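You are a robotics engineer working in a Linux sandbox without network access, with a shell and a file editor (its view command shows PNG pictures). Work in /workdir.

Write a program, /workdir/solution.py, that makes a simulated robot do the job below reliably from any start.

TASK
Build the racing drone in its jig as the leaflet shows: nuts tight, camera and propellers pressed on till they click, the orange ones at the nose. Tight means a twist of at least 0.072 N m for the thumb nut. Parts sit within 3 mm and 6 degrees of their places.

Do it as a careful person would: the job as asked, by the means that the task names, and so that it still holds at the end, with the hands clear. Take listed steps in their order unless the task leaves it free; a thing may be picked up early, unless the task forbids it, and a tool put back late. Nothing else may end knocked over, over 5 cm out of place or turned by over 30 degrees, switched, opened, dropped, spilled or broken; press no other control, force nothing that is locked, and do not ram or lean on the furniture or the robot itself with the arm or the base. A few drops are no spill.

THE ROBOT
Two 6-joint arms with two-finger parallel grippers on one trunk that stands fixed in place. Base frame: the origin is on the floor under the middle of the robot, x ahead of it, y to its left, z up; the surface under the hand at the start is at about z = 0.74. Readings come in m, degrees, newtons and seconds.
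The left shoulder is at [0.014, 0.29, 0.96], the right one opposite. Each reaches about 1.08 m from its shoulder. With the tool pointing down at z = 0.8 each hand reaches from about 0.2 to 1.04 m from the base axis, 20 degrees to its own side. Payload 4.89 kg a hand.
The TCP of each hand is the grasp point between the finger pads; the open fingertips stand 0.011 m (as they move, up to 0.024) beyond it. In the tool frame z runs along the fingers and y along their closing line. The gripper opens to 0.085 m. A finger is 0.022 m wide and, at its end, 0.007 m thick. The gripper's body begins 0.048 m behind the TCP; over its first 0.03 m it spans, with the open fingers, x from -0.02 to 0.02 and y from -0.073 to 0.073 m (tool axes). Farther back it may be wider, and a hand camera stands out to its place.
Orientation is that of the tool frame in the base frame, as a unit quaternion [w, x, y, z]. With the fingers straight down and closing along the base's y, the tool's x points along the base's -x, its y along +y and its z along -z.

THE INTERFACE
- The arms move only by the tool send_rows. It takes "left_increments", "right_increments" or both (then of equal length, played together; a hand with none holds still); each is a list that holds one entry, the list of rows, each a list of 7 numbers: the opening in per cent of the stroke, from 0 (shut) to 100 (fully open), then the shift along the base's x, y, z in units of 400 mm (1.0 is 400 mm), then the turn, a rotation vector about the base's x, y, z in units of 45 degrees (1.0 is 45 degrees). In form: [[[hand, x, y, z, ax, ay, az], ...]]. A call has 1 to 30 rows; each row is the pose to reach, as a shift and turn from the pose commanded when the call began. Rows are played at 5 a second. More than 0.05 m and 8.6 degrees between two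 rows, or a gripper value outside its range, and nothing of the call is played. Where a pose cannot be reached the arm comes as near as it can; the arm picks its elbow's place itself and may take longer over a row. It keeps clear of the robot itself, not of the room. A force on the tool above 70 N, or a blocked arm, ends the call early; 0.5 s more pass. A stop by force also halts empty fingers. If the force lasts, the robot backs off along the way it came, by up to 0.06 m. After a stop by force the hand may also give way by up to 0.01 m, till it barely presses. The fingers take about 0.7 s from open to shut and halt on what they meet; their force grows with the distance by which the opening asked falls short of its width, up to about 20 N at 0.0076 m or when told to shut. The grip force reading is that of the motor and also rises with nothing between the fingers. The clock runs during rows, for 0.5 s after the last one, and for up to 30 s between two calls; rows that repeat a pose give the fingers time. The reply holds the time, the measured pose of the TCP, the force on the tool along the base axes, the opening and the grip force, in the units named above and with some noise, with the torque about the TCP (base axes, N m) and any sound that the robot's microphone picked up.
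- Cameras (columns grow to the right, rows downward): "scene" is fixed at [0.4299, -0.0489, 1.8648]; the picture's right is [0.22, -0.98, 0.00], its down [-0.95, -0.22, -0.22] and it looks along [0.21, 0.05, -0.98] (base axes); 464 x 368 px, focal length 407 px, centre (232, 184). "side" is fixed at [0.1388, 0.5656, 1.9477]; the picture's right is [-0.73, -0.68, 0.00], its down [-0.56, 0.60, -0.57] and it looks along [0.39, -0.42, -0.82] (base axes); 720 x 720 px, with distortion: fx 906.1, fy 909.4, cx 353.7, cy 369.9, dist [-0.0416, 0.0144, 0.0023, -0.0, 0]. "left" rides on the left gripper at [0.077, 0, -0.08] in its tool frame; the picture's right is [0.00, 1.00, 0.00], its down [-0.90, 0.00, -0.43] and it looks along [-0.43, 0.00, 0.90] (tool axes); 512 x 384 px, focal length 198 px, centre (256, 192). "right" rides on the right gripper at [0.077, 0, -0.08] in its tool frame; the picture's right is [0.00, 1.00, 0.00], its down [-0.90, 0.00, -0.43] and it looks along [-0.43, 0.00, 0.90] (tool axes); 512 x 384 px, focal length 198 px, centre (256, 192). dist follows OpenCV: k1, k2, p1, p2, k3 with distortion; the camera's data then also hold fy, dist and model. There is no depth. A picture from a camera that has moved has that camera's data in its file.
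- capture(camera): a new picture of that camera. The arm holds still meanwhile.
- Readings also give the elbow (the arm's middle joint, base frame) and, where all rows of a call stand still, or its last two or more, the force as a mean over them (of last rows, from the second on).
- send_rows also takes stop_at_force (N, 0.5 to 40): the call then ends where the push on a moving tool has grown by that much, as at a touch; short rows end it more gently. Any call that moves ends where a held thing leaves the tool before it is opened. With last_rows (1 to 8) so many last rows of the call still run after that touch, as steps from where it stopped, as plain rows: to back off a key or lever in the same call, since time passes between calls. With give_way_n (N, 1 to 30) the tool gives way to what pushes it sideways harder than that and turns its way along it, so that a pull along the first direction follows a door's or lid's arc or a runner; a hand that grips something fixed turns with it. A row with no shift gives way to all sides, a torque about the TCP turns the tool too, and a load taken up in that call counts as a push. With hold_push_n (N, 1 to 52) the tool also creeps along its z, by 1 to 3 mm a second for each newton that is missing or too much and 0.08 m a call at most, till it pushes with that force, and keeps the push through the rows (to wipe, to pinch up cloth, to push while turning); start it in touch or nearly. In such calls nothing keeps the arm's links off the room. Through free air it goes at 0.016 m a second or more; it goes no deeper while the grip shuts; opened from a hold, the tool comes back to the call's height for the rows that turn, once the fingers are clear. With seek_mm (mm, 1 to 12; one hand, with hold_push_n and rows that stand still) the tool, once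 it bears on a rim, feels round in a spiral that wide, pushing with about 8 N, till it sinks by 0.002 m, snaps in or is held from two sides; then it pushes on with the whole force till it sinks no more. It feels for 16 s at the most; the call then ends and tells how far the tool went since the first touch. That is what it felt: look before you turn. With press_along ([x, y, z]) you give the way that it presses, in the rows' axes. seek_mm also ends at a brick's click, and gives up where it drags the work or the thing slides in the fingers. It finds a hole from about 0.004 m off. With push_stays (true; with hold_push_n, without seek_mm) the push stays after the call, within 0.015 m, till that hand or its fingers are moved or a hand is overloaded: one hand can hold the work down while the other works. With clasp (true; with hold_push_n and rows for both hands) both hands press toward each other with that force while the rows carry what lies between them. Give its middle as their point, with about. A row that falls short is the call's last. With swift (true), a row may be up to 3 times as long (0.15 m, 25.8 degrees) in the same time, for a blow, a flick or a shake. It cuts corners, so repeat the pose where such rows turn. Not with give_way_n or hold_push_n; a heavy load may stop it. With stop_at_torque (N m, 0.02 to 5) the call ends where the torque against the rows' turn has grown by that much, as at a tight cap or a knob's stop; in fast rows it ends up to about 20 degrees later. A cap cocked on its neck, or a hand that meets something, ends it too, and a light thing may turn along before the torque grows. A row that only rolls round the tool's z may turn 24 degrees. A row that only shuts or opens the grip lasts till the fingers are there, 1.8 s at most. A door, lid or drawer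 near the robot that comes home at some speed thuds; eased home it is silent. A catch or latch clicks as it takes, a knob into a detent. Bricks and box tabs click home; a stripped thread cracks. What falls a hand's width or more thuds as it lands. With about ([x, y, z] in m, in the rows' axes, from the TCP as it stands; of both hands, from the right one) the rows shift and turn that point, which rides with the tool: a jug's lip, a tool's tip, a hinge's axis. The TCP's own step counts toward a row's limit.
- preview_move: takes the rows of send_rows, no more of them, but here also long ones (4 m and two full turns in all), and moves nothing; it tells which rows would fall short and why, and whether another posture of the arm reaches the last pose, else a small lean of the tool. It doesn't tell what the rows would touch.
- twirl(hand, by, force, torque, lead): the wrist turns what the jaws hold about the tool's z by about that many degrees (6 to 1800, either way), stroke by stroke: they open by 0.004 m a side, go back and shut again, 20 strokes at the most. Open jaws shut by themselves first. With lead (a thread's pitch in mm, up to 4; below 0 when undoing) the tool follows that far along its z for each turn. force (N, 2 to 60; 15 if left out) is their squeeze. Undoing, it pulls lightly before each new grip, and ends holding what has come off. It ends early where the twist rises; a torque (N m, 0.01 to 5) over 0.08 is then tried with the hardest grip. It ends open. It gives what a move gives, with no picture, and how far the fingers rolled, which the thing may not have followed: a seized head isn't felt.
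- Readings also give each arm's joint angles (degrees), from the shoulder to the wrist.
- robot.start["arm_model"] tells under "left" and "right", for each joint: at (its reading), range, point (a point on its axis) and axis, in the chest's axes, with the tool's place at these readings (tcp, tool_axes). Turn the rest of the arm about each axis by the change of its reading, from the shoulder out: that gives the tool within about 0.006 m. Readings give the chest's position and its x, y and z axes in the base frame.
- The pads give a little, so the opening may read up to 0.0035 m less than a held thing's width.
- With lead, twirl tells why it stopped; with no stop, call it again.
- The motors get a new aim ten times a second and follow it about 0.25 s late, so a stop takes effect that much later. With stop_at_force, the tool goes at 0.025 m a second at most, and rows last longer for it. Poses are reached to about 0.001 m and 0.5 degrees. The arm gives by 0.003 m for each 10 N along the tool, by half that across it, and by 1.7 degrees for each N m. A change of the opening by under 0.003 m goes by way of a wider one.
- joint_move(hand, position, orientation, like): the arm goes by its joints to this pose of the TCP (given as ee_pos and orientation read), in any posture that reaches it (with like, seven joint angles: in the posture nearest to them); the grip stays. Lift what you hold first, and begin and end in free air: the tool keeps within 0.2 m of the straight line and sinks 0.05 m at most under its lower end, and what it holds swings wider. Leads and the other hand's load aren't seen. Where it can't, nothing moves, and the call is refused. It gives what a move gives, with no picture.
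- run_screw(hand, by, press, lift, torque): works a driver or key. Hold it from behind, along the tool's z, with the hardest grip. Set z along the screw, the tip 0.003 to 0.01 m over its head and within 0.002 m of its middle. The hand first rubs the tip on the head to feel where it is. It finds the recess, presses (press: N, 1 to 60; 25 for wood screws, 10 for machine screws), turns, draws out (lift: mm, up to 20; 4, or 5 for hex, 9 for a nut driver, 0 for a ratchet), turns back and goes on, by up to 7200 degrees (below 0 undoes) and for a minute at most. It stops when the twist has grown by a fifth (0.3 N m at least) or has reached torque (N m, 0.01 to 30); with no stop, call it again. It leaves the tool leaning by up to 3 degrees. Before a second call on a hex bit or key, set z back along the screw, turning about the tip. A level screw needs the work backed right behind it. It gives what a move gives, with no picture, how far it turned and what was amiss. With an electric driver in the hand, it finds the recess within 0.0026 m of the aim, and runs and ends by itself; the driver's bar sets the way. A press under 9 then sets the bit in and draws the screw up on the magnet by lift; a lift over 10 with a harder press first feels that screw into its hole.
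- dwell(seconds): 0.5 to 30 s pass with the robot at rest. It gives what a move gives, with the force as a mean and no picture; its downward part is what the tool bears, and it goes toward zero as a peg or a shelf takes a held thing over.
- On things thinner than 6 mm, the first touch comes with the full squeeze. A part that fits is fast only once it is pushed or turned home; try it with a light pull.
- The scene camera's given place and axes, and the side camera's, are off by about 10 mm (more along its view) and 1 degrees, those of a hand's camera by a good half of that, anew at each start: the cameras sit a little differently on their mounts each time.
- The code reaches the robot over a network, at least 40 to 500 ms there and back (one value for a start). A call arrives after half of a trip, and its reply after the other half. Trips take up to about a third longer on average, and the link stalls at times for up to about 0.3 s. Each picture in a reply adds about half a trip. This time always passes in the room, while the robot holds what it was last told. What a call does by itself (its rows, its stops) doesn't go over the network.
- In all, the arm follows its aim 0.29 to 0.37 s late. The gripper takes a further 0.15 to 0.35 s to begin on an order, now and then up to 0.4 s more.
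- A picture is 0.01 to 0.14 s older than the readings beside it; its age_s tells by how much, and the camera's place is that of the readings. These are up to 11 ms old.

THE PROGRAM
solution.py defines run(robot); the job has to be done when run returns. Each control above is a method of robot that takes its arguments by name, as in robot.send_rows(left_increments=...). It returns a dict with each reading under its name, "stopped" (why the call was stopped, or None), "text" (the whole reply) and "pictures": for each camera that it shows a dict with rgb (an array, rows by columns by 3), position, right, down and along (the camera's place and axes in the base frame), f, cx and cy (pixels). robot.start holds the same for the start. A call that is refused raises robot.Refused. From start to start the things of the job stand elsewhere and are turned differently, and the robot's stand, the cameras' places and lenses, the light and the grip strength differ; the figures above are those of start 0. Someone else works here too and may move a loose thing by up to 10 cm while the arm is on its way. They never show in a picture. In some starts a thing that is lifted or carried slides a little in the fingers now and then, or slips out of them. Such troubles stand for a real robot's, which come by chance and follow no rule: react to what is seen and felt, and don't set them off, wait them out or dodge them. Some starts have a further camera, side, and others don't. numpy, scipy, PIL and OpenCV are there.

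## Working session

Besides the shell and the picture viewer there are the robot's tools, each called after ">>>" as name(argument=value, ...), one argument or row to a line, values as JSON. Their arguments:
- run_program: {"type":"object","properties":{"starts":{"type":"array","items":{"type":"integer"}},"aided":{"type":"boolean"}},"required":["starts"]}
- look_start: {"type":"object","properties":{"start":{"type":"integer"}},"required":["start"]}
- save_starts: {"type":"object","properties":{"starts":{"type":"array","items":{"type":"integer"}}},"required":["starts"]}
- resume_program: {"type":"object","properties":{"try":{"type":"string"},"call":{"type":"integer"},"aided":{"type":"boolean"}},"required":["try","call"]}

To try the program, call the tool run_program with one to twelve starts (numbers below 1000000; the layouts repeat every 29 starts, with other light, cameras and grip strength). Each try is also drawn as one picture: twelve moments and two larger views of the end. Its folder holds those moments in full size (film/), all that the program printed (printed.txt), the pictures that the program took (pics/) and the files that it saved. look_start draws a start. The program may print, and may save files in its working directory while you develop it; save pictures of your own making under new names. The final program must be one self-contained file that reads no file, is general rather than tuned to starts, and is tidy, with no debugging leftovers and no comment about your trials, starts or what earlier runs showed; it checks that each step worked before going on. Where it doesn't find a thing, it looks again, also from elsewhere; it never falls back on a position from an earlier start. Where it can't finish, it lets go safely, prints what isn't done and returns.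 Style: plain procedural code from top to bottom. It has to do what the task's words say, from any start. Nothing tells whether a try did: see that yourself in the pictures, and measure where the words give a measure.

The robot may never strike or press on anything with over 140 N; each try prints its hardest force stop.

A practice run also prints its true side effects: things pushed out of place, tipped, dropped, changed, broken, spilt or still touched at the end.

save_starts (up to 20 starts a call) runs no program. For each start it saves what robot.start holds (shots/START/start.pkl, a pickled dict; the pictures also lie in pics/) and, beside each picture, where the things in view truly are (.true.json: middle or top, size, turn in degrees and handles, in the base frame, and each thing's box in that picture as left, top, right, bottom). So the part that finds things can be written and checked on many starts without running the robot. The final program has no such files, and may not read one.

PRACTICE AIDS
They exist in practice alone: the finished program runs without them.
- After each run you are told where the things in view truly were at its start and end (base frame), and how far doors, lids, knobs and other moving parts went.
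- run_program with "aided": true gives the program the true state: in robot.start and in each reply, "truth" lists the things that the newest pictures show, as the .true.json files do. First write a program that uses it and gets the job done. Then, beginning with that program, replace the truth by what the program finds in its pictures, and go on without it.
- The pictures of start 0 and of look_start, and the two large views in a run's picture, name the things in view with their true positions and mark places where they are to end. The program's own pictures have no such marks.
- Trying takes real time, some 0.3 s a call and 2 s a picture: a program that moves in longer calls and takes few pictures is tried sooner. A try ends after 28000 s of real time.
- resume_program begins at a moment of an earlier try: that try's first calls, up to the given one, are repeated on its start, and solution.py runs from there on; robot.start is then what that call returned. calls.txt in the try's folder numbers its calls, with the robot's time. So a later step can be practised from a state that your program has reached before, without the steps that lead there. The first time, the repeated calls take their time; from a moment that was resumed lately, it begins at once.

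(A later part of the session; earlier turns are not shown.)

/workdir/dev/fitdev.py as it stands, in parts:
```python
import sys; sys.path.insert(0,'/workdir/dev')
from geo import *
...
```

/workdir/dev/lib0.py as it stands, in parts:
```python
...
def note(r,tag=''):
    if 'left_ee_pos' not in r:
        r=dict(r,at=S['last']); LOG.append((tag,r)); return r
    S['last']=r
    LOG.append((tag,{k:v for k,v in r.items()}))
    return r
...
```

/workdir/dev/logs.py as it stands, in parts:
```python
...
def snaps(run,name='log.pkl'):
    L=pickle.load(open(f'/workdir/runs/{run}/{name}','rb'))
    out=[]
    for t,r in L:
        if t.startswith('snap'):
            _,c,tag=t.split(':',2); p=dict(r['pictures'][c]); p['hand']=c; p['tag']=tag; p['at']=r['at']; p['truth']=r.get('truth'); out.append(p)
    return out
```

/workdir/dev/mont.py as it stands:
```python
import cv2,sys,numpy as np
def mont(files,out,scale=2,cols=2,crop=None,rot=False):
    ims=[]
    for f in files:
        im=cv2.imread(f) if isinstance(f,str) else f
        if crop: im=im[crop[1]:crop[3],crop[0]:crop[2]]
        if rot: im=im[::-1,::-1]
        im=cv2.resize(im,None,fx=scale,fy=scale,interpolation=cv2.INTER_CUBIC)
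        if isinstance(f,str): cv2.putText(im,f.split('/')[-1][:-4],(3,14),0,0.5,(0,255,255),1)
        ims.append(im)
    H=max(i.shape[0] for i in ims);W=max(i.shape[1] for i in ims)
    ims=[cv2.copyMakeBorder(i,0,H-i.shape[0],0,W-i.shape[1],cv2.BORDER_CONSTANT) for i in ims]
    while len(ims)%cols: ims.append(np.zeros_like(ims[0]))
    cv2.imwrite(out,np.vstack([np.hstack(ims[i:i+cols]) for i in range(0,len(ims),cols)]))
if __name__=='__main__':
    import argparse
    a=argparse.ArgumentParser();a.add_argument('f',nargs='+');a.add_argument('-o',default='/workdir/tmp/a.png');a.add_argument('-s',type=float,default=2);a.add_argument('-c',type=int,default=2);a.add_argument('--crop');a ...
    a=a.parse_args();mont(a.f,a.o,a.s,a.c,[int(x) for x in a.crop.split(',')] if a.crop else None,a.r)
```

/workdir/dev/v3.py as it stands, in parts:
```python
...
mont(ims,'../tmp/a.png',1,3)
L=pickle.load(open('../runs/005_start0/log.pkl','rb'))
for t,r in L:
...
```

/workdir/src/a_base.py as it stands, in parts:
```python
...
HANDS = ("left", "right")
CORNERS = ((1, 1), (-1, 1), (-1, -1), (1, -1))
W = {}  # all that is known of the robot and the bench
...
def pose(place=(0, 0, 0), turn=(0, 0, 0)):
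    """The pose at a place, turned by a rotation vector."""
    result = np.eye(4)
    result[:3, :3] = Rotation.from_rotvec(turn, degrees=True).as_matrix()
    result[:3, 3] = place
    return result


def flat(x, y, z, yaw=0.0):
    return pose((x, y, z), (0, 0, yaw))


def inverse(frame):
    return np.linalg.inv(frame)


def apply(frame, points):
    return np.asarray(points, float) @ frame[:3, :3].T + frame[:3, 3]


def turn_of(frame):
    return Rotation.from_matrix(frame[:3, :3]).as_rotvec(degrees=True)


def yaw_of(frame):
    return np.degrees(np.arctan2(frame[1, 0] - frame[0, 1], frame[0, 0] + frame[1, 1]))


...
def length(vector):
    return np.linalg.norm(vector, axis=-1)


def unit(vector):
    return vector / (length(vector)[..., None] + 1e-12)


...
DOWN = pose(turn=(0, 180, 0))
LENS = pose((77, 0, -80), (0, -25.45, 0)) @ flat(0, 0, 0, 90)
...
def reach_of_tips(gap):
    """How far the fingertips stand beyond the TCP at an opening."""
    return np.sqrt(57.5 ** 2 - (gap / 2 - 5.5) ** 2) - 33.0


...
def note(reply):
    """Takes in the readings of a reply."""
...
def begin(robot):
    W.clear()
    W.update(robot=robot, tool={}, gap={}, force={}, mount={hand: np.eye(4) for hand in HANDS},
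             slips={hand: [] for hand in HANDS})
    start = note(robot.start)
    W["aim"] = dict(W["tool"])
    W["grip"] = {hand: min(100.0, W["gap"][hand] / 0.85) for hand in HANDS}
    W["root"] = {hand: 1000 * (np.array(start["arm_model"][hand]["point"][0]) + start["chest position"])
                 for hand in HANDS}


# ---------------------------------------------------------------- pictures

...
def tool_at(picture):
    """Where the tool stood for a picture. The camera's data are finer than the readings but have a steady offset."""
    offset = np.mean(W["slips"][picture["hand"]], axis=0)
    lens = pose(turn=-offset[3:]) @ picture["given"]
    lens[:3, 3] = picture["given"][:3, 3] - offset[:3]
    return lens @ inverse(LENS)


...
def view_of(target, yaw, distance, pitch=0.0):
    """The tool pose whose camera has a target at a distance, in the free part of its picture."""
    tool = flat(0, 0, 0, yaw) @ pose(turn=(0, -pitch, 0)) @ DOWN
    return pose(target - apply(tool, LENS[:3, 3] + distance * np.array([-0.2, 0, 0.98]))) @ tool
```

View /workdir/tmp/a.png

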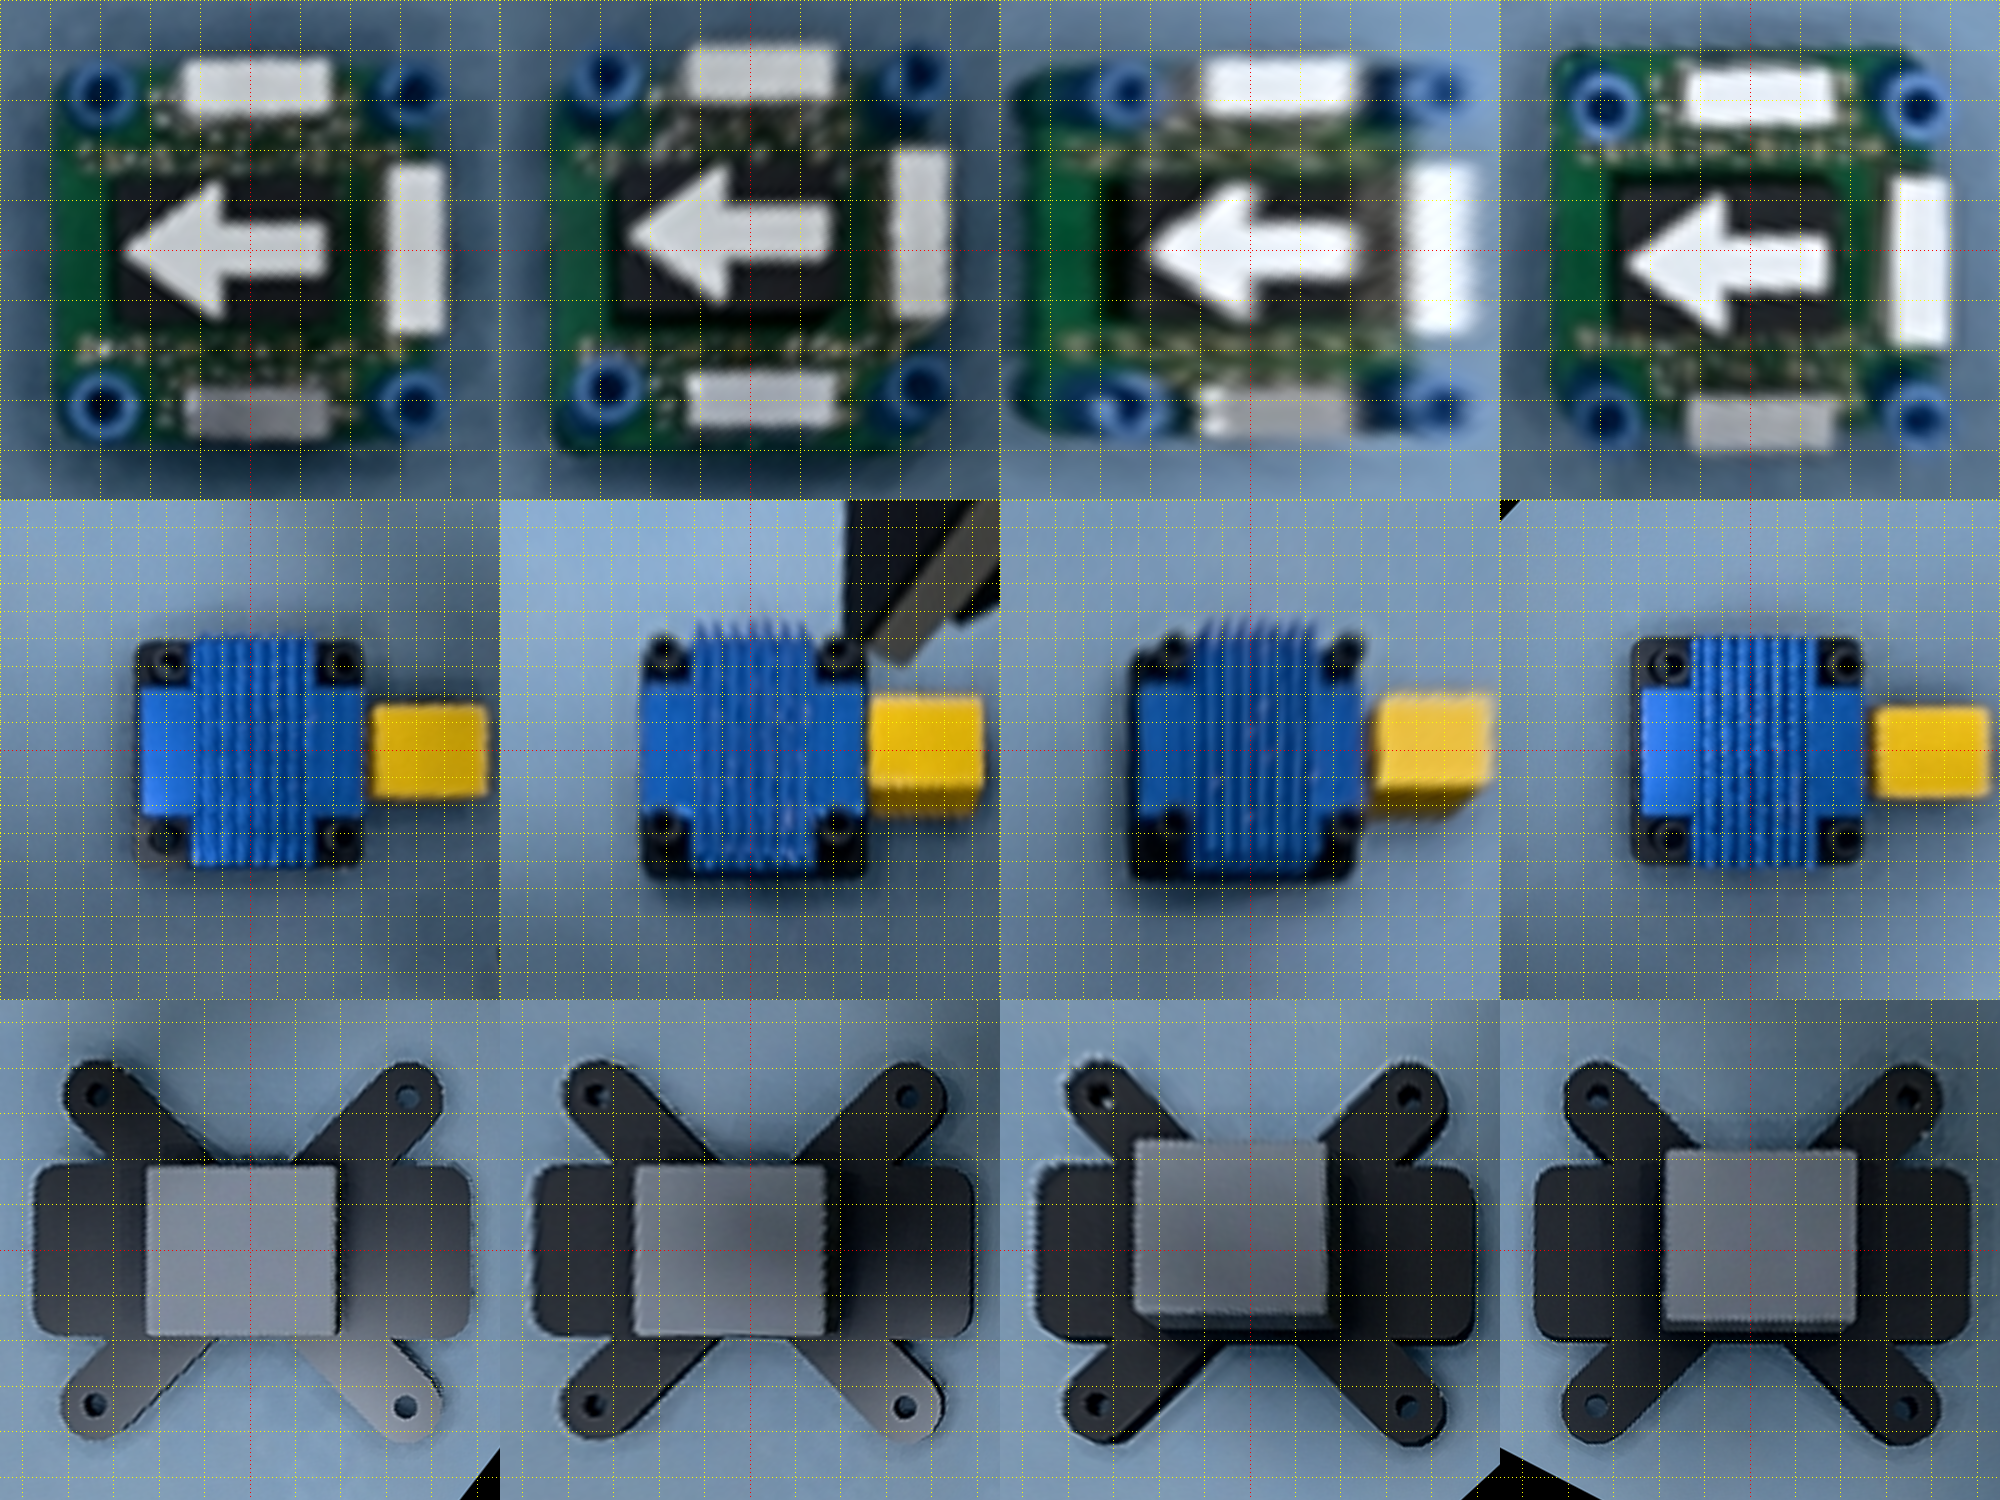

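```bash
cd /workdir; cat > src/b_shapes.py <<'EOF'


# ---------------------------------------------------------------- shapes

OTHER, TABLE, UNSEEN, WHITE, GREY, DARK, RED, ORANGE, GOLD, GREEN, TEAL, BLUE, PURPLE = range(13)
UP = np.array([0.0, 0.0, 1.0])


def prism(colour, outline, low, high, edges="all", frame=np.eye(4)):
    """A convex solid: an anticlockwise outline between two heights. Edges tells which of them show crisply."""
    foot = np.c_[outline, np.full(len(outline), float(low))]
    top, along = foot + (high - low) * UP, np.roll(foot, -1, 0) - foot
    out = unit(np.cross(along, UP))
    lines = [(top[i], along[i], out[i], UP) for i in range(len(top)) if edges != "none"]
    if edges == "all":
        lines += [(foot[i], along[i], out[i], -UP) for i in range(len(top))]
        lines += [(foot[i], top[i] - foot[i], out[i], out[i - 1]) for i in range(len(top))]
    marks = []
    for start, run, first, second in lines:
        count = int(np.clip(length(run) / 2.5, 1, 24))
        marks += [(start + (0.1 + 0.8 * (k + 0.5) / count) * run, unit(run), first, second) for k in range(count)]
    normals = np.vstack([UP, -UP, out])
    solid = {"colour": colour, "corners": np.vstack([foot, top]), "marks": np.reshape(marks, (-1, 4, 3)),
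             "faces": np.c_[normals, np.r_[-high, low, -(out * foot).sum(1)]]}
    return moved(solid, frame)


def moved(solid, frame):
    marks = solid["marks"] @ frame[:3, :3].T
    marks[:, 0] += frame[:3, 3]
    return {"colour": solid["colour"], "corners": apply(frame, solid["corners"]), "marks": marks,
            "faces": solid["faces"] @ inverse(frame)}


def box(colour, xs, ys, zs, edges="all", frame=np.eye(4)):
    return prism(colour, [(xs[0], ys[0]), (xs[1], ys[0]), (xs[1], ys[1]), (xs[0], ys[1])], *zs, edges, frame)


def drum(colour, centre, radius, zs, edges="all", frame=np.eye(4)):
    angles = np.arange(16) * np.pi / 8
    return prism(colour, centre + 1.013 * radius * np.c_[np.cos(angles), np.sin(angles)], *zs, edges, frame)


def shape_of(*solids):
    """Solids gathered into arrays. A mark is a point of an edge, the edge's direction and its faces' normals."""
    most = max(len(solid["faces"]) for solid in solids)
    return {"solids": solids, "colours": np.array([solid["colour"] for solid in solids]),
            "corners": np.vstack([solid["corners"] for solid in solids]),
            "faces": np.array([np.resize(solid["faces"], (most, 4)) for solid in solids]),
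            "marks": np.vstack([solid["marks"] for solid in solids]),
            "mark_colours": np.concatenate([[solid["colour"]] * len(solid["marks"]) for solid in solids])}


def cast(shape, eye, rays):
    """How far rays go until they meet a shape, and the colour that they meet."""
    faces = shape["faces"].astype(np.float32)
    slopes = faces[..., :3] @ rays.T.astype(np.float32) + 1e-9
    crossings = -(faces @ np.append(eye, 1).astype(np.float32))[..., None] / slopes
    entry = np.where(slopes < 0, crossings, 0).max(1)
    entry[entry >= np.where(slopes > 0, crossings, np.inf).min(1)] = np.inf
    return entry.min(0), np.where(np.isinf(entry.min(0)), OTHER, shape["colours"][entry.argmin(0)])


def hand_shape(gap):
    """The fingers at an opening, the gripper's body and its camera, in the tool's frame."""
    tip, pad = reach_of_tips(gap), gap / 2
    knee = np.array([31 + 0.75 * pad, -66 - 0.1 * pad])
    solids = [box(DARK, (-20, 20), (-32, 32), (-78, -48), "none"), drum(DARK, (0, 0), 40, (-150, -78), "none"),
              box(DARK, (30, 95), (-23, 23), (-125, -80), "none")]
    for side in (0, 180):
        across = flat(0, 0, 0, side) @ pose(turn=np.full(3, 120 / np.sqrt(3)))
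        solids += [box(DARK, (pad, pad + 7.5), (tip - 38, tip), (-11, 11), "none", across),
                   prism(DARK, [(pad + 6, tip - 50), (pad + 24, tip - 50), (pad + 24, tip - 38), (pad + 13, tip - 19),
                                (pad + 6, tip - 19)], -9, 9, "none", across),
                   prism(DARK, [(6, -78), (62, -78), (pad + 31, tip - 44), (pad + 24, tip - 37), (pad + 1, tip - 38)],
                         -19, 19, "none", across)]
    return shape_of(*solids)


def propeller_shape(colour):
    blade = [(8, -3), (20, -6.5), (34, -7.5), (50, -5.5), (63, -1.5), (63, 1.5), (50, 5.5), (34, 7.5), (20, 6.5), (8, 3)]
    return shape_of(drum(colour, (0, 0), 7, (0, 17)),
                    *(prism(colour, blade, 4, 6, frame=flat(0, 0, 0, yaw)) for yaw in (0, 180)))


EAR = [(20, -7.5), (48, -7.5), (51.8, -6.5), (54.6, -3.8), (55.6, 0), (54.6, 3.8), (51.8, 6.5), (48, 7.5), (20, 7.5)]
SHAPES = {
    "jig": shape_of(box(WHITE, (-107.65, 107.65), (-107.65, 107.65), (0, 6.7), "top"),
                    box(WHITE, (-65, 65), (-48, 48), (0, 21), "none"),
                    *(drum(WHITE, (88.4 * x, 88.4 * y), 11, (0, 24.5), "none") for x, y in CORNERS),
                    box(DARK, (-42, 42), (-42, 42), (21, 24.5), "none"),
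                    box(DARK, (-58, 58), (-16, 16), (21, 24.5), "none"),
                    box(ORANGE, (-63.4, -38.2), (-12.6, 12.6), (24.5, 31.7), "top"),
                    box(DARK, (-60.4, -41.2), (-9.6, 9.6), (24.5, 31.8), "none"),
                    *(drum(GREY, (15.25 * x, 15.25 * y), 1.5, (24.5, 54.5), "none") for x, y in CORNERS),
                    *(drum(GREY, (34 * x, 34 * y), 2, (24.5, 72.5), "none") for x, y in CORNERS)),
    "arm": shape_of(box(DARK, (14.7, 115), (-8, 8), (0, 5)), box(GOLD, (56, 61), (-4, 4), (5, 8)),
                    drum(DARK, (125, 0), 15.5, (0, 5)), drum(DARK, (125, 0), 14, (5, 19)),
                    drum(GREY, (125, 0), 14, (19, 23)), drum(GREY, (125, 0), 2.5, (23, 34), "none")),
    "speed controller": shape_of(box(DARK, (-21, 21), (-21, 21), (0, 2)), box(GOLD, (21, 41), (-8, 8), (0, 8)),
                                 box(BLUE, (-20, 20), (-11, 11), (2, 5)), box(BLUE, (-11, 11), (-20, 20), (2, 8)),
                                 *(drum(DARK, (15.25 * x, 15.25 * y), 3.5, (2, 9), "none") for x, y in CORNERS)),
    "flight controller": shape_of(box(GREEN, (-19, 19), (-19, 19), (0, 2)),
                                  box(DARK, (-13.5, 8), (-7.5, 7.5), (2, 5.8), "none"),
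                                  prism(WHITE, [(-13, 0), (-3, -7), (-3, 7)], 5.8, 6),
                                  box(WHITE, (-3, 7.5), (-2.7, 2.7), (5.8, 6)),
                                  box(WHITE, (13.3, 18.8), (-8.3, 8.3), (2, 6), "top"),
                                  box(WHITE, (-7.3, 7.3), (13.3, 18.8), (2, 6), "top"),
                                  box(WHITE, (-7.3, 7.3), (-18.8, -13.3), (2, 6), "none"),
                                  *(drum(BLUE, (15.25 * x, 15.25 * y), 3.3, (2, 8), "none") for x, y in CORNERS)),
    "camera": shape_of(box(RED, (-9.5, 9.5), (-9.5, 9.5), (0, 26)),
                       drum(DARK, (0, 0), 7, (9.5, 19), frame=pose((0, 0, 17), (0, -90, 0)))),
    "standoff": shape_of(drum(PURPLE, (0, 0), 6, (0, 30))),
    "top plate": shape_of(box(DARK, (-48, 48), (-19, 19), (0, 3)), box(GREY, (-20, 20), (-18, 18), (3, 10), "top"),
                          *(prism(DARK, EAR, 0, 3, frame=flat(0, 0, 0, yaw)) for yaw in (45, 135, 225, 315))),
    "nut": shape_of(drum(GOLD, (0, 0), 7.5, (0, 10))),
    "orange propeller": propeller_shape(ORANGE),
    "teal propeller": propeller_shape(TEAL),
}
EOF
python3 - <<'EOF'
import re
s=open('/workdir/src/a_base.py').read()
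i=s.index('# ---------------------------------------------------------------- pictures')
open('/workdir/src/a_base.py','w').write(s[:i].rstrip()+"\n")
open('/workdir/tmp/old_pictures.py','w').write(s[i:])
EOF
cat > src/c_sight.py <<'EOF'


# ---------------------------------------------------------------- pictures

TABLE_RGB = np.array([112.0, 134.0, 154.0])
HUES = {RED: (-20, 12, 0.55, 35), ORANGE: (12, 35, 0.62, 70), GOLD: (35, 64, 0.55, 35), GREEN: (90, 168, 0.35, 25),
        TEAL: (168, 192, 0.6, 60), BLUE: (198, 230, 0.68, 55), PURPLE: (236, 300, 0.38, 30)}
CHANNELS = {WHITE: (0.8, 0, 0), GREY: (0.8, 0, 0), DARK: (1.2, 0, -1.7), RED: (1, -1, 0), ORANGE: (0.7, 0, -0.7),
            GOLD: (0.5, 0.5, -1), GREEN: (-0.4, 1, -1.2), TEAL: (-0.9, 1.2, -0.4), BLUE: (-1.2, 0, 0.8),
            PURPLE: (1, -2, 1)}


def hue_saturation_value(rgb):
    hue, saturation, value = cv2.split(cv2.cvtColor(rgb.astype(np.float32), cv2.COLOR_RGB2HSV))
    return (hue + 40) % 360 - 40, saturation, value


def colours_of(rgb):
    """Sorts the pixels of a balanced picture by colour."""
    hue, saturation, value = hue_saturation_value(rgb)
    colours = np.full(hue.shape, OTHER, np.uint8)
    colours[saturation < 0.22] = GREY
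    colours[(saturation < 0.22) & (value > 165)] = WHITE
    colours[(value < 55) | ((saturation < 0.3) & (value < 80))] = DARK
    colours[(hue > 188) & (hue < 228) & (saturation > 0.13 + 0.2 * np.clip(1.5 - value / 80, 0, 1))
            & (saturation < 0.6) & (value > 55)] = TABLE
    for colour, (first, last, least_saturation, least_value) in HUES.items():
        colours[(hue >= first) & (hue < last) & (saturation > least_saturation) & (value > least_value)] = colour
    return colours


def picture_of(hand, shot):
    """A hand camera's shot with its colours balanced on the table's, and the fingers masked."""
    turn = Rotation.from_matrix(np.array([shot["right"], shot["down"], shot["along"]]).T).as_rotvec(degrees=True)
    given, read = pose(1000 * np.array(shot["position"]), turn), W["tool"][hand] @ LENS
    W["offsets"][hand].append(np.r_[given[:3, 3] - read[:3, 3], turn_of(given @ inverse(read))])
    hue, saturation, value = hue_saturation_value(shot["rgb"])
    table = shot["rgb"][(hue > 180) & (hue < 235) & (saturation > 0.08) & (saturation < 0.55) & (value > 70)]
    if len(table) > 20000 or not W["tints"][hand]:
        W["tints"][hand].append(np.median(table, axis=0))
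    rgb = (shot["rgb"] * TABLE_RGB / np.median(W["tints"][hand][:5], axis=0)).astype(np.float32)
    picture = {"hand": hand, "given": given, "rgb": rgb, "colours": colours_of(rgb), "f": shot["f"],
               "centre": np.array([shot["cx"], shot["cy"]]) - 0.5}
    fingers = hand_shape(W["gap"][hand])["solids"]
    picture["colours"][covered(picture, fingers[:1] + fingers[3:], tool_at(picture), 2)] = UNSEEN
    return picture


def look(hand):
    return picture_of(hand, W["robot"].capture(camera=hand)["pictures"][hand])


def tool_at(picture):
    """Where the tool stood for a picture. The camera's data are finer than the readings but have a steady offset."""
    if picture.get("offsets") != len(W["offsets"][picture["hand"]]):
        offset = np.mean(W["offsets"][picture["hand"]], axis=0)
        lens = pose(turn=-offset[3:]) @ picture["given"]
        lens[:3, 3] = picture["given"][:3, 3] - offset[:3]
        picture.update(tool=lens @ inverse(LENS), offsets=len(W["offsets"][picture["hand"]]))
    return picture["tool"]


def lens_at(picture):
    return tool_at(picture) @ LENS @ W["mount"][picture["hand"]]


def view_of(target, yaw, distance, pitch=0.0):
    """The tool pose whose camera has a target at a distance, in the free part of its picture."""
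    tool = flat(0, 0, 0, yaw) @ pose(turn=(0, -pitch, 0)) @ DOWN
    return pose(target - apply(tool, LENS[:3, 3] + distance * np.array([-0.2, 0, 0.98]))) @ tool


def pixels_of(picture, points, lens=None):
    seen = apply(inverse(lens_at(picture) if lens is None else lens), points)
    return seen[..., :2] / np.maximum(seen[..., 2:], 5) * picture["f"] + picture["centre"]


def rays_of(picture, pixels):
    rays = np.insert((np.asarray(pixels) - picture["centre"]) / picture["f"], 2, 1, axis=-1)
    return unit(rays) @ lens_at(picture)[:3, :3].T


def point_at(picture, pixel, height):
    """The point at a height that shows at a pixel."""
    eye, ray = lens_at(picture)[:3, 3], rays_of(picture, pixel)
    return eye + ray * (height - eye[2]) / min(ray[2], -0.05)


def colours_at(picture, pixels):
    rows, columns = picture["colours"].shape
    column, row = np.moveaxis(np.rint(pixels).astype(int), -1, 0)
    inside = (column >= 0) & (column < columns) & (row >= 0) & (row < rows)
    return np.where(inside, picture["colours"][row.clip(0, rows - 1), column.clip(0, columns - 1)], UNSEEN)


def covered(picture, solids, frame, margin):
    """The pixels that solids at a pose cover, with a margin."""
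    mask = np.zeros(picture["colours"].shape, np.uint8)
    for solid in solids:
        corners = pixels_of(picture, apply(frame, solid["corners"])).clip(-5000, 5000)
        cv2.fillConvexPoly(mask, cv2.convexHull(np.rint(corners).astype(np.int32)), 1)
    return cv2.dilate(mask, np.ones((2 * margin + 1, 2 * margin + 1))) > 0


# ---------------------------------------------------------------- finding a shape in pictures

def votes_for(colour):
    """How each colour seen speaks for a place that should have a colour."""
    votes = np.full(13, -0.3, np.float32)
    votes[[TABLE, UNSEEN, OTHER]] = -1, 0, 0
    akin = {DARK: [GREY], GREY: [WHITE, DARK, OTHER, ORANGE], WHITE: [GREY], GREEN: [DARK, GREY, OTHER],
            BLUE: [DARK], GOLD: [ORANGE], PURPLE: [DARK], RED: [DARK]}
    votes[akin.get(colour, [])] = 0.4
    votes[colour] = 1
    return votes


def likeness(picture, shape, frame, spread=0.0):
    """How well a picture shows a shape at a pose, slid sideways by up to spread. Gives the score and that pose."""
    corners = apply(frame, shape["corners"])
    outline, eye, middle = pixels_of(picture, corners), lens_at(picture)[:3, 3], corners.mean(0)
    step = max(np.ptp(outline, axis=0).max() / 32, 0.8)
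    slack = int(np.ceil(spread * picture["f"] / length(middle - eye) / step))
    axes = [np.arange(-3 - slack, np.ptp(side) // step + 4 + slack) * step + side.min() for side in outline.T]
    grid = np.stack(np.meshgrid(*axes), axis=-1)
    inner = grid[slack:grid.shape[0] - slack, slack:grid.shape[1] - slack]
    rays = rays_of(picture, inner.reshape(-1, 2)) @ frame[:3, :3]
    wanted = cast(shape, apply(inverse(frame), eye), rays)[1].reshape(inner.shape[:2])
    seen, body = colours_at(picture, grid), (wanted != OTHER).astype(np.uint8)
    rim = cv2.dilate(body, np.ones((7, 7))) > cv2.dilate(body, np.ones((3, 3)))
    present = [colour for colour in np.unique(wanted) if colour != OTHER]
    if not present:
        return -1.0, frame
    main = max(present, key=lambda colour: (wanted == colour).sum())
    pairs = [(votes_for(colour)[seen], wanted == colour) for colour in present]
    pairs.append((seen == main, rim * (-0.7 * body.sum() / rim.sum())))
    scores = sum(cv2.matchTemplate(image.astype(np.float32), mask.astype(np.float32), cv2.TM_CCORR)
                 for image, mask in pairs)
    row, column = np.unravel_index(scores.argmax(), scores.shape)
    shifted = pixels_of(picture, middle) + step * (np.array([column, row]) - slack)
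    return scores.max() / body.sum(), pose(point_at(picture, shifted, middle[2]) - middle) @ frame


def edges_of(picture, shape, frame, lens, span):
    """Seeks a shape's outline within span pixels. Gives its points, where they were found and the way across."""
    eye = apply(inverse(frame), lens[:3, 3])
    facing = np.einsum("nij,nj->ni", shape["marks"][:, 2:], eye - shape["marks"][:, 0]) > 0
    outline = facing[:, 0] != facing[:, 1]
    (points, along, first, second), colours = shape["marks"][outline].swapaxes(0, 1), shape["mark_colours"][outline]
    outside = points + 0.3 * unit(first + second)
    depth, behind = cast(shape, eye, unit(outside - eye))
    pixels, ahead, beside = (pixels_of(picture, apply(frame, at), lens) for at in (points, points + along, outside))
    along = unit(ahead - pixels)
    across = along[:, ::-1] * (1, -1)
    across *= np.sign(((beside - pixels) * across).sum(1))[:, None]
    steps = np.arange(-span - 1, span + 1.01, 0.5)
    probes = (pixels[:, None, None] + steps[:, None, None] * across[:, None, None]
              + np.array([-1, 0, 1])[:, None] * along[:, None, None])
    rgb = np.stack([map_coordinates(picture["rgb"][..., k], [probes[..., 1], probes[..., 0]], order=1).mean(2)
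                    for k in range(3)], axis=-1)
    profile = np.einsum("nsk,nk->ns", rgb, np.reshape([CHANNELS[colour] for colour in colours], (-1, 3)))
    fall = profile[:, :-2] - profile[:, 2:]
    fall, steps = (fall[:, :-2] + 2 * fall[:, 1:-1] + fall[:, 2:]) / 4, steps[2:-2]
    peak = (fall * np.exp(-0.5 * (steps / span) ** 2)).argmax(1)
    before, top, after = (fall[np.arange(len(peak)), np.clip(peak + k, 0, len(steps) - 1)] for k in (-1, 0, 1))
    offset = steps[peak] + np.clip(0.25 * (before - after) / np.minimum(before - 2 * top + after, -1e-6), -0.5, 0.5)
    found = pixels + offset[:, None] * across
    visible = (depth > length(points - eye) - 0.3) & (behind != colours)
    visible &= (colours_at(picture, found + across) != UNSEEN) & (colours_at(picture, pixels) != UNSEEN)
    good = visible & (top > 6) & (peak > 0) & (peak < len(steps) - 1)
    return points[good], found[good], across[good], visible.sum()


def fit(pictures, shape, frame, freedom, axes=None, spans=(4, 2.5, 2, 2)):
    """Lays a shape's outline on the edges in pictures. Freedom tells how far it may shift along and turn about the
    axes and, with six more numbers, how far the camera may on its mount. Gives the pose, the change of the mount
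    and the share of the outline that was met."""
    axes = pose(apply(frame, shape["corners"]).mean(0)) if axes is None else axes
    freedom = np.pad(np.array(freedom, float), (0, 12 - len(freedom)))
    free, change = np.eye(12)[freedom > 0] * freedom, np.zeros(12)
    lenses = [lens_at(picture) for picture in pictures]

    def poses(change):
        return axes @ pose(change[:3], change[3:6]) @ inverse(axes) @ frame, pose(change[6:9], change[9:])

    def misses(change):
        placed, mount = poses(change)
        return np.concatenate([((pixels_of(picture, apply(placed, points), lens @ mount) - found) * across).sum(1)
                               for picture, lens, (points, found, across, _) in zip(pictures, lenses, edges)])

    for span in spans:
        placed, mount = poses(change)
        edges = [edges_of(picture, shape, placed, lens @ mount, span) for picture, lens in zip(pictures, lenses)]
        miss = misses(change)
        slopes = np.array([(misses(change + 1e-4 * way) - miss) / 1e-4 for way in free]).T
        so_far, step = change[freedom > 0] / freedom[freedom > 0], np.zeros(len(free))
        for scale in (3, 2, 1, 1, 1, 1):
            weights = 2 / (1 + ((miss + slopes @ step) / (scale * max(0.3, span / 8))) ** 2)
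            step = -np.linalg.solve((slopes.T * weights) @ slopes + np.eye(len(free)),
                                    slopes.T @ (weights * miss) + so_far)
        change = change + step @ free
    met = (np.abs(miss + slopes @ step) < 0.8).sum() / max(sum(edge[3] for edge in edges), 8)
    return (*poses(change), met)
EOF
sed -i 's/slips={hand: \[\] for hand in HANDS})/offsets={hand: [] for hand in HANDS}, tints={hand: [] for hand in HANDS})/' src/a_base.py
cat > dev/sol.py <<'EOF'
"""dev: loads the sources as one module and replays logs"""
import sys,glob,pickle,os,types,time
sys.path.insert(0,'/workdir/dev')
_src=''.join(open(f).read() for f in sorted(glob.glob('/workdir/src/[a-w]_*.py')))
open('/workdir/tmp/whole.py','w').write(_src)
exec(compile(_src,'/workdir/tmp/whole.py','exec'))
from mont import mont
np.set_printoptions(suppress=True,linewidth=190,precision=2)
def load(run): return pickle.load(open(glob.glob(f'/workdir/runs/{run}*/log.pkl')[0],'rb'))
def replay(run,fresh=True,starts=True):
    L=load(run); P=[]; t=None; n=0
    for name,kw,rep in L:
        if name=='start':
            if fresh: begin(types.SimpleNamespace(start=rep))
            else: note(rep)
            if starts and fresh:
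                for h in HANDS:
                    if h in rep['pictures']: p=picture_of(h,rep['pictures'][h]); p.update(tag='start',n=0,truth=rep.get('truth'),gap=W['gap'][h]); P.append(p)
            continue
        if name=='tag': t=rep; continue
        n+=1
        if name=='capture':
            if kw['camera'] in HANDS:
                p=picture_of(kw['camera'],rep['pictures'][kw['camera']]); p.update(tag=t,n=n,truth=rep.get('truth'),gap=W['gap'][kw['camera']]); P.append(p); t=None
        elif 'left_ee_pos' in rep: note(rep)
    return P
def old005():
    import logs
    begin(types.SimpleNamespace(start=pickle.load(open('/workdir/shots/0/start.pkl','rb'))))
    st=W['reply']; P=[]
    for h in HANDS: picture_of(h,st['pictures'][h])
    for s in logs.snaps('005_start0'):
        note(s['at']); p=picture_of(s['hand'],s); p['tag']=s['tag']; p['gap']=W['gap'][s['hand']]; P.append(p)
    return P
def mount0():
    W['mount']['left']=pose((0.021,-3.513,9.685),(-0.594,-0.637,0.068)); W['mount']['right']=pose((0.096,5.373,2.088),(-0.172,-0.145,-0.023))
PAL=np.array([(255,0,255),(112,134,154),(60,0,0),(255,255,255),(150,150,150),(0,0,0),(255,0,0),(255,130,0),(255,230,0),(0,160,0),(0,220,220),(0,60,255),(140,40,200)],np.uint8)
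def bgr(p): return np.ascontiguousarray(p['rgb'].clip(0,255).astype(np.uint8)[:,:,::-1])
def labels(p): return np.ascontiguousarray(PAL[p['colours']][:,:,::-1])
def overlay(p,items,size=400,pad=12,whole=False,img=None):
    """items: (shape,frame)"""
    im=bgr(p) if img is None else img
    if whole: lo,hi=np.array([0,0]),np.array([512,384])
    else:
        c=np.vstack([pixels_of(p,apply(f,s['corners'])) for s,f in items]); m=(c.min(0)+c.max(0))/2; r=min(np.ptp(c,axis=0).max()/2+pad,256)
        lo,hi=np.rint(m-r).astype(int),np.rint(m+r).astype(int)
    sc=size/(hi-lo)[0]
    M=np.array([[sc,0,(0.5-lo[0])*sc-0.5],[0,sc,(0.5-lo[1])*sc-0.5]])
    im=cv2.warpAffine(im,M,(size,int(round((hi-lo)[1]*sc))),flags=cv2.INTER_CUBIC)
    for s,f in items:
        pts,found,ac,_=edges_of(p,s,f,lens_at(p),2)
        for q in found: cv2.circle(im,tuple(np.rint(M@np.r_[q,1]).astype(int).tolist()),1,(0,0,255),-1)
        for q in pixels_of(p,apply(f,pts)): cv2.circle(im,tuple(np.rint(M@np.r_[q,1]).astype(int).tolist()),1,(0,255,0),-1)
    return im
def xyz(f): return np.r_[f[:3,3],yaw_of(f)]
EOF
cat > dev/t1.py <<'EOF'
from sol import *
P=replay('008'); mount0(); Q=replay('009',False)
ims=[]
for p in [P[0],P[2],P[4],P[5],Q[8],Q[9]]:
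    im=bgr(p); m=(p['colours']==UNSEEN).astype(np.uint8); c,_=cv2.findContours(m,cv2.RETR_LIST,cv2.CHAIN_APPROX_NONE); cv2.drawContours(im,c,-1,(0,255,0),1)
    ims+=[im,labels(p)]
mont(ims,'/workdir/tmp/a.png',1,4)
EOF
cd dev; python3 t1.py
```

```text
(no output)
```

View /workdir/tmp/a.png

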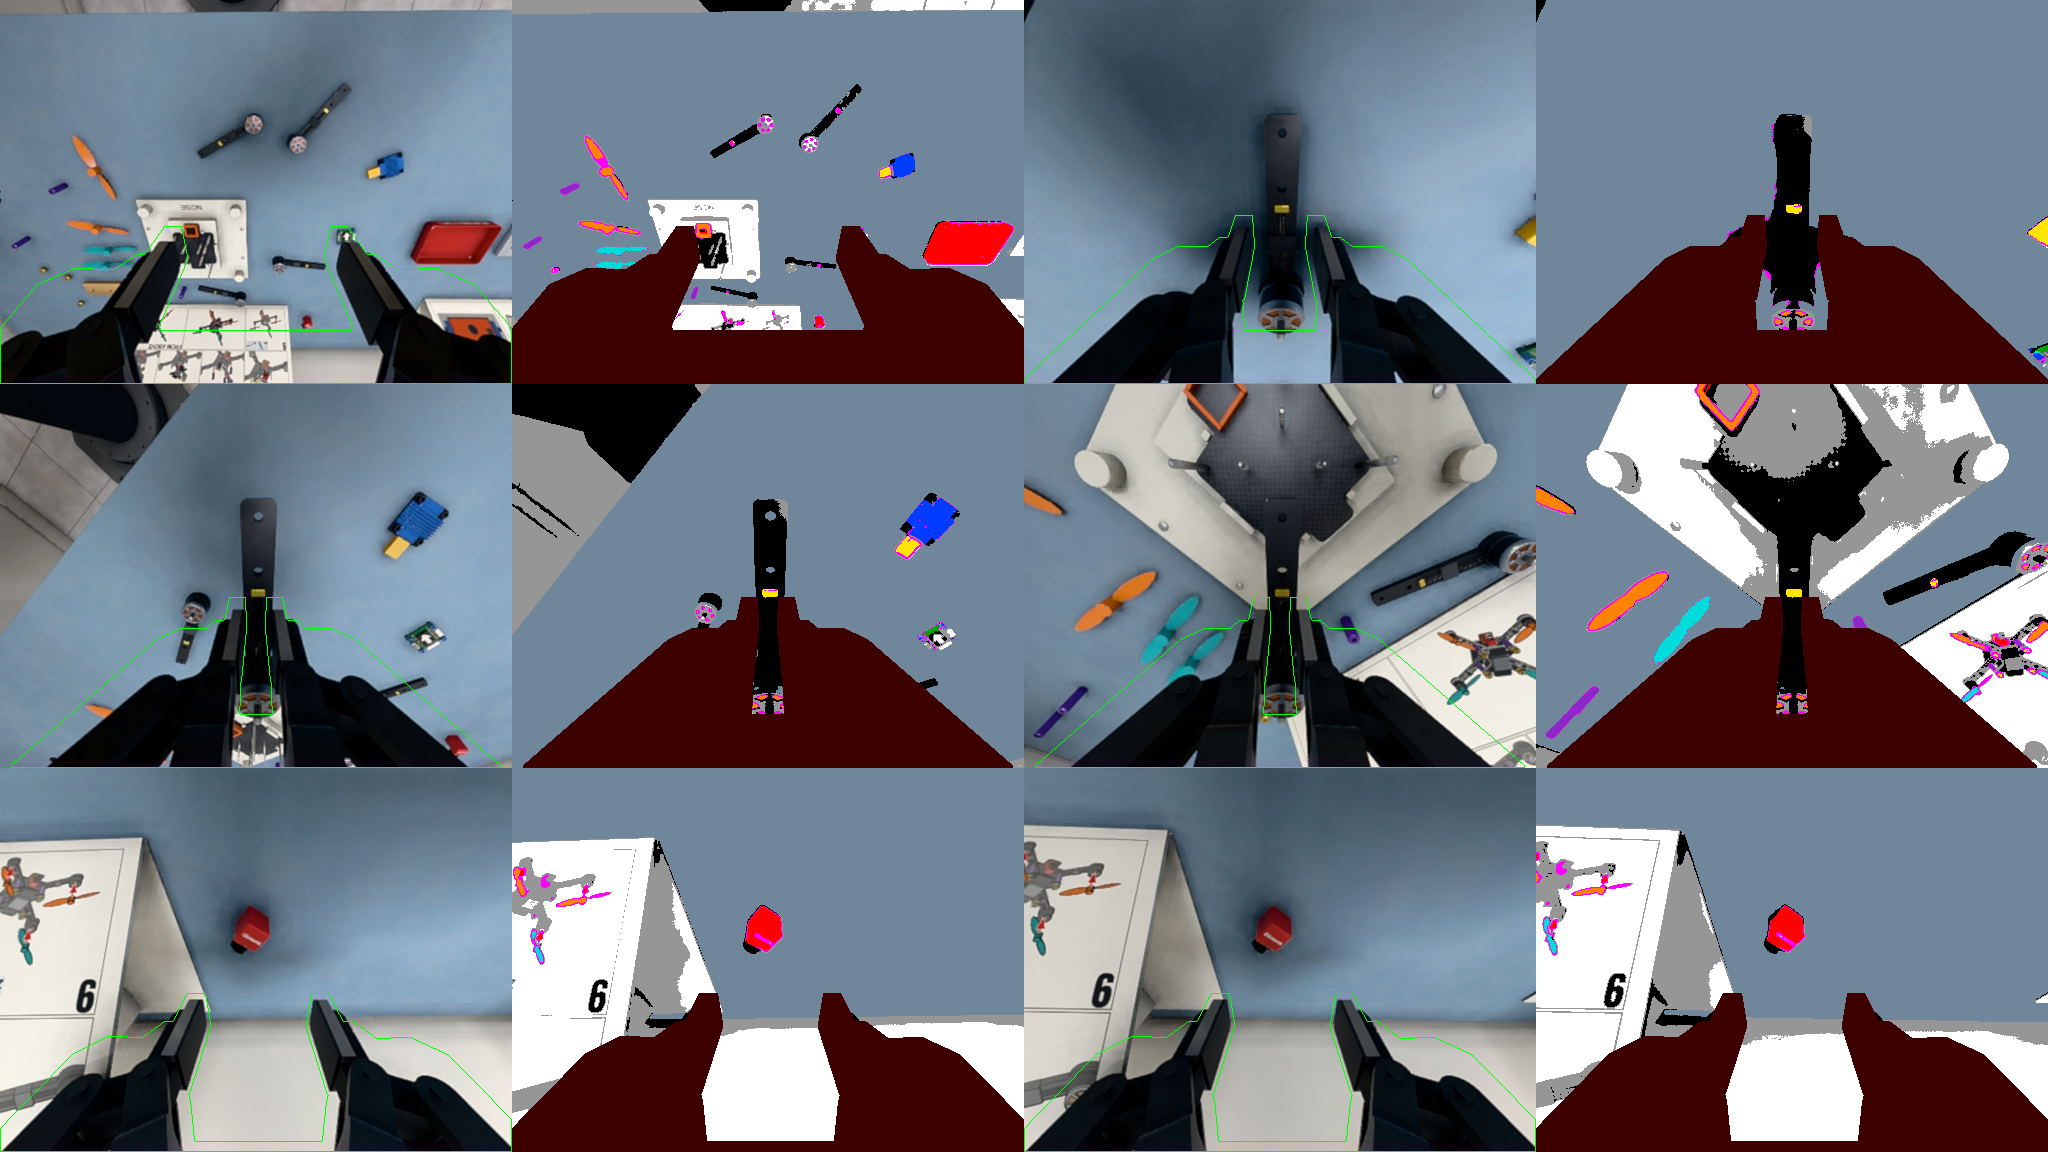

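```bash
cd /workdir; python3 - <<'EOF'
s=open('src/b_shapes.py').read()
i=s.index('def hand_shape'); j=s.index('def propeller_shape')
s=s[:i]+'''def hand_shape(gap):
    """The gripper's camera and body and the fingers at an opening, in the tool's frame."""
    tip, pad = reach_of_tips(gap), gap / 2
    solids = [box(DARK, (30, 95), (-23, 23), (-125, -80), "none"), drum(DARK, (0, 0), 40, (-150, -78), "none"),
              box(DARK, (-20, 20), (-32, 32), (-78, -56), "none")]
    for side in (0, 180):
        across = flat(0, 0, 0, side) @ pose(turn=np.full(3, 120 / np.sqrt(3)))
        solids += [box(DARK, (pad, pad + 7), (tip - 38, tip), (-11, 11), "none", across),
                   prism(DARK, [(pad + 6, tip - 50), (pad + 19, tip - 50), (pad + 13, tip - 19), (pad + 6, tip - 19)],
                         -11, 11, "none", across),
                   prism(DARK, [(6, -72), (20, -78), (pad + 15, tip - 46), (pad + 8, tip - 37), (pad + 1, tip - 41)],
                         -19, 19, "none", across),
                   prism(DARK, [(20, -84), (68, -84), (pad + 33, tip - 48), (pad + 25, tip - 44), (pad + 8, tip - 44)],
                         -13, 13, "none", across)]
    return shape_of(*solids)


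'''+s[j:]
open('src/b_shapes.py','w').write(s)
s=open('src/c_sight.py').read()
s=s.replace('''    if len(table) > 20000 or not W["tints"][hand]:
        W["tints"][hand].append(np.median(table, axis=0))
    rgb = (shot["rgb"] * TABLE_RGB / np.median(W["tints"][hand][:5], axis=0)).astype(np.float32)
''','''    if len(table) > 8000:
        W["tint"][hand] = np.percentile(table, 60, axis=0)
    rgb = (shot["rgb"] * TABLE_RGB / W["tint"][hand]).astype(np.float32)
''').replace('''    fingers = hand_shape(W["gap"][hand])["solids"]
    picture["colours"][covered(picture, fingers[:1] + fingers[3:], tool_at(picture), 2)] = UNSEEN
''','''    fingers = hand_shape(W["gap"][hand])["solids"][2:]
    picture["colours"][covered(picture, fingers, tool_at(picture), 1 if hand in W["sighted"] else 16)] = UNSEEN
''')
open('src/c_sight.py','w').write(s)
s=open('src/a_base.py').read()
s=s.replace('tints={hand: [] for hand in HANDS})','tint={hand: TABLE_RGB for hand in HANDS}, sighted=set())')
open('src/a_base.py','w').write(s)
s=open('dev/sol.py').read()
s=s.replace("def replay(run,fresh=True,starts=True):","def replay(run,fresh=True,starts=True,hook=None):").replace("            if starts and fresh:","            if hook: hook()\n            if starts and fresh:").replace("def mount0():\n","def mount0():\n    W['sighted']=set(HANDS)\n").replace("st=W['reply']; P=[]","st=W['reply']; P=[]; mount0()")
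open('dev/sol.py','w').write(s)
EOF
cat > dev/t1.py <<'EOF'
from sol import *
P=replay('008',hook=mount0); Q=replay('009',False)
ims=[]
for p in [P[0],P[2],P[4],Q[3],Q[7],Q[8]]:
    im=(255*(bgr(p)/255)**0.5).astype(np.uint8); im=cv2.resize(im,None,fx=2,fy=2,interpolation=cv2.INTER_CUBIC)
    for k,s in enumerate(hand_shape(p['gap'])['solids'][2:7]):
        c=pixels_of(p,apply(tool_at(p),s['corners']))*2+0.5; cv2.polylines(im,[cv2.convexHull(np.rint(c).astype(np.int32))],True,[(0,255,0),(0,0,255),(255,255,0),(0,255,255),(255,0,255)][k],1)
    ims+=[im[400:]]
mont(ims,'/workdir/tmp/a.png',1,2)
EOF
cd dev; python3 t1.py
```

```text
(no output)
```

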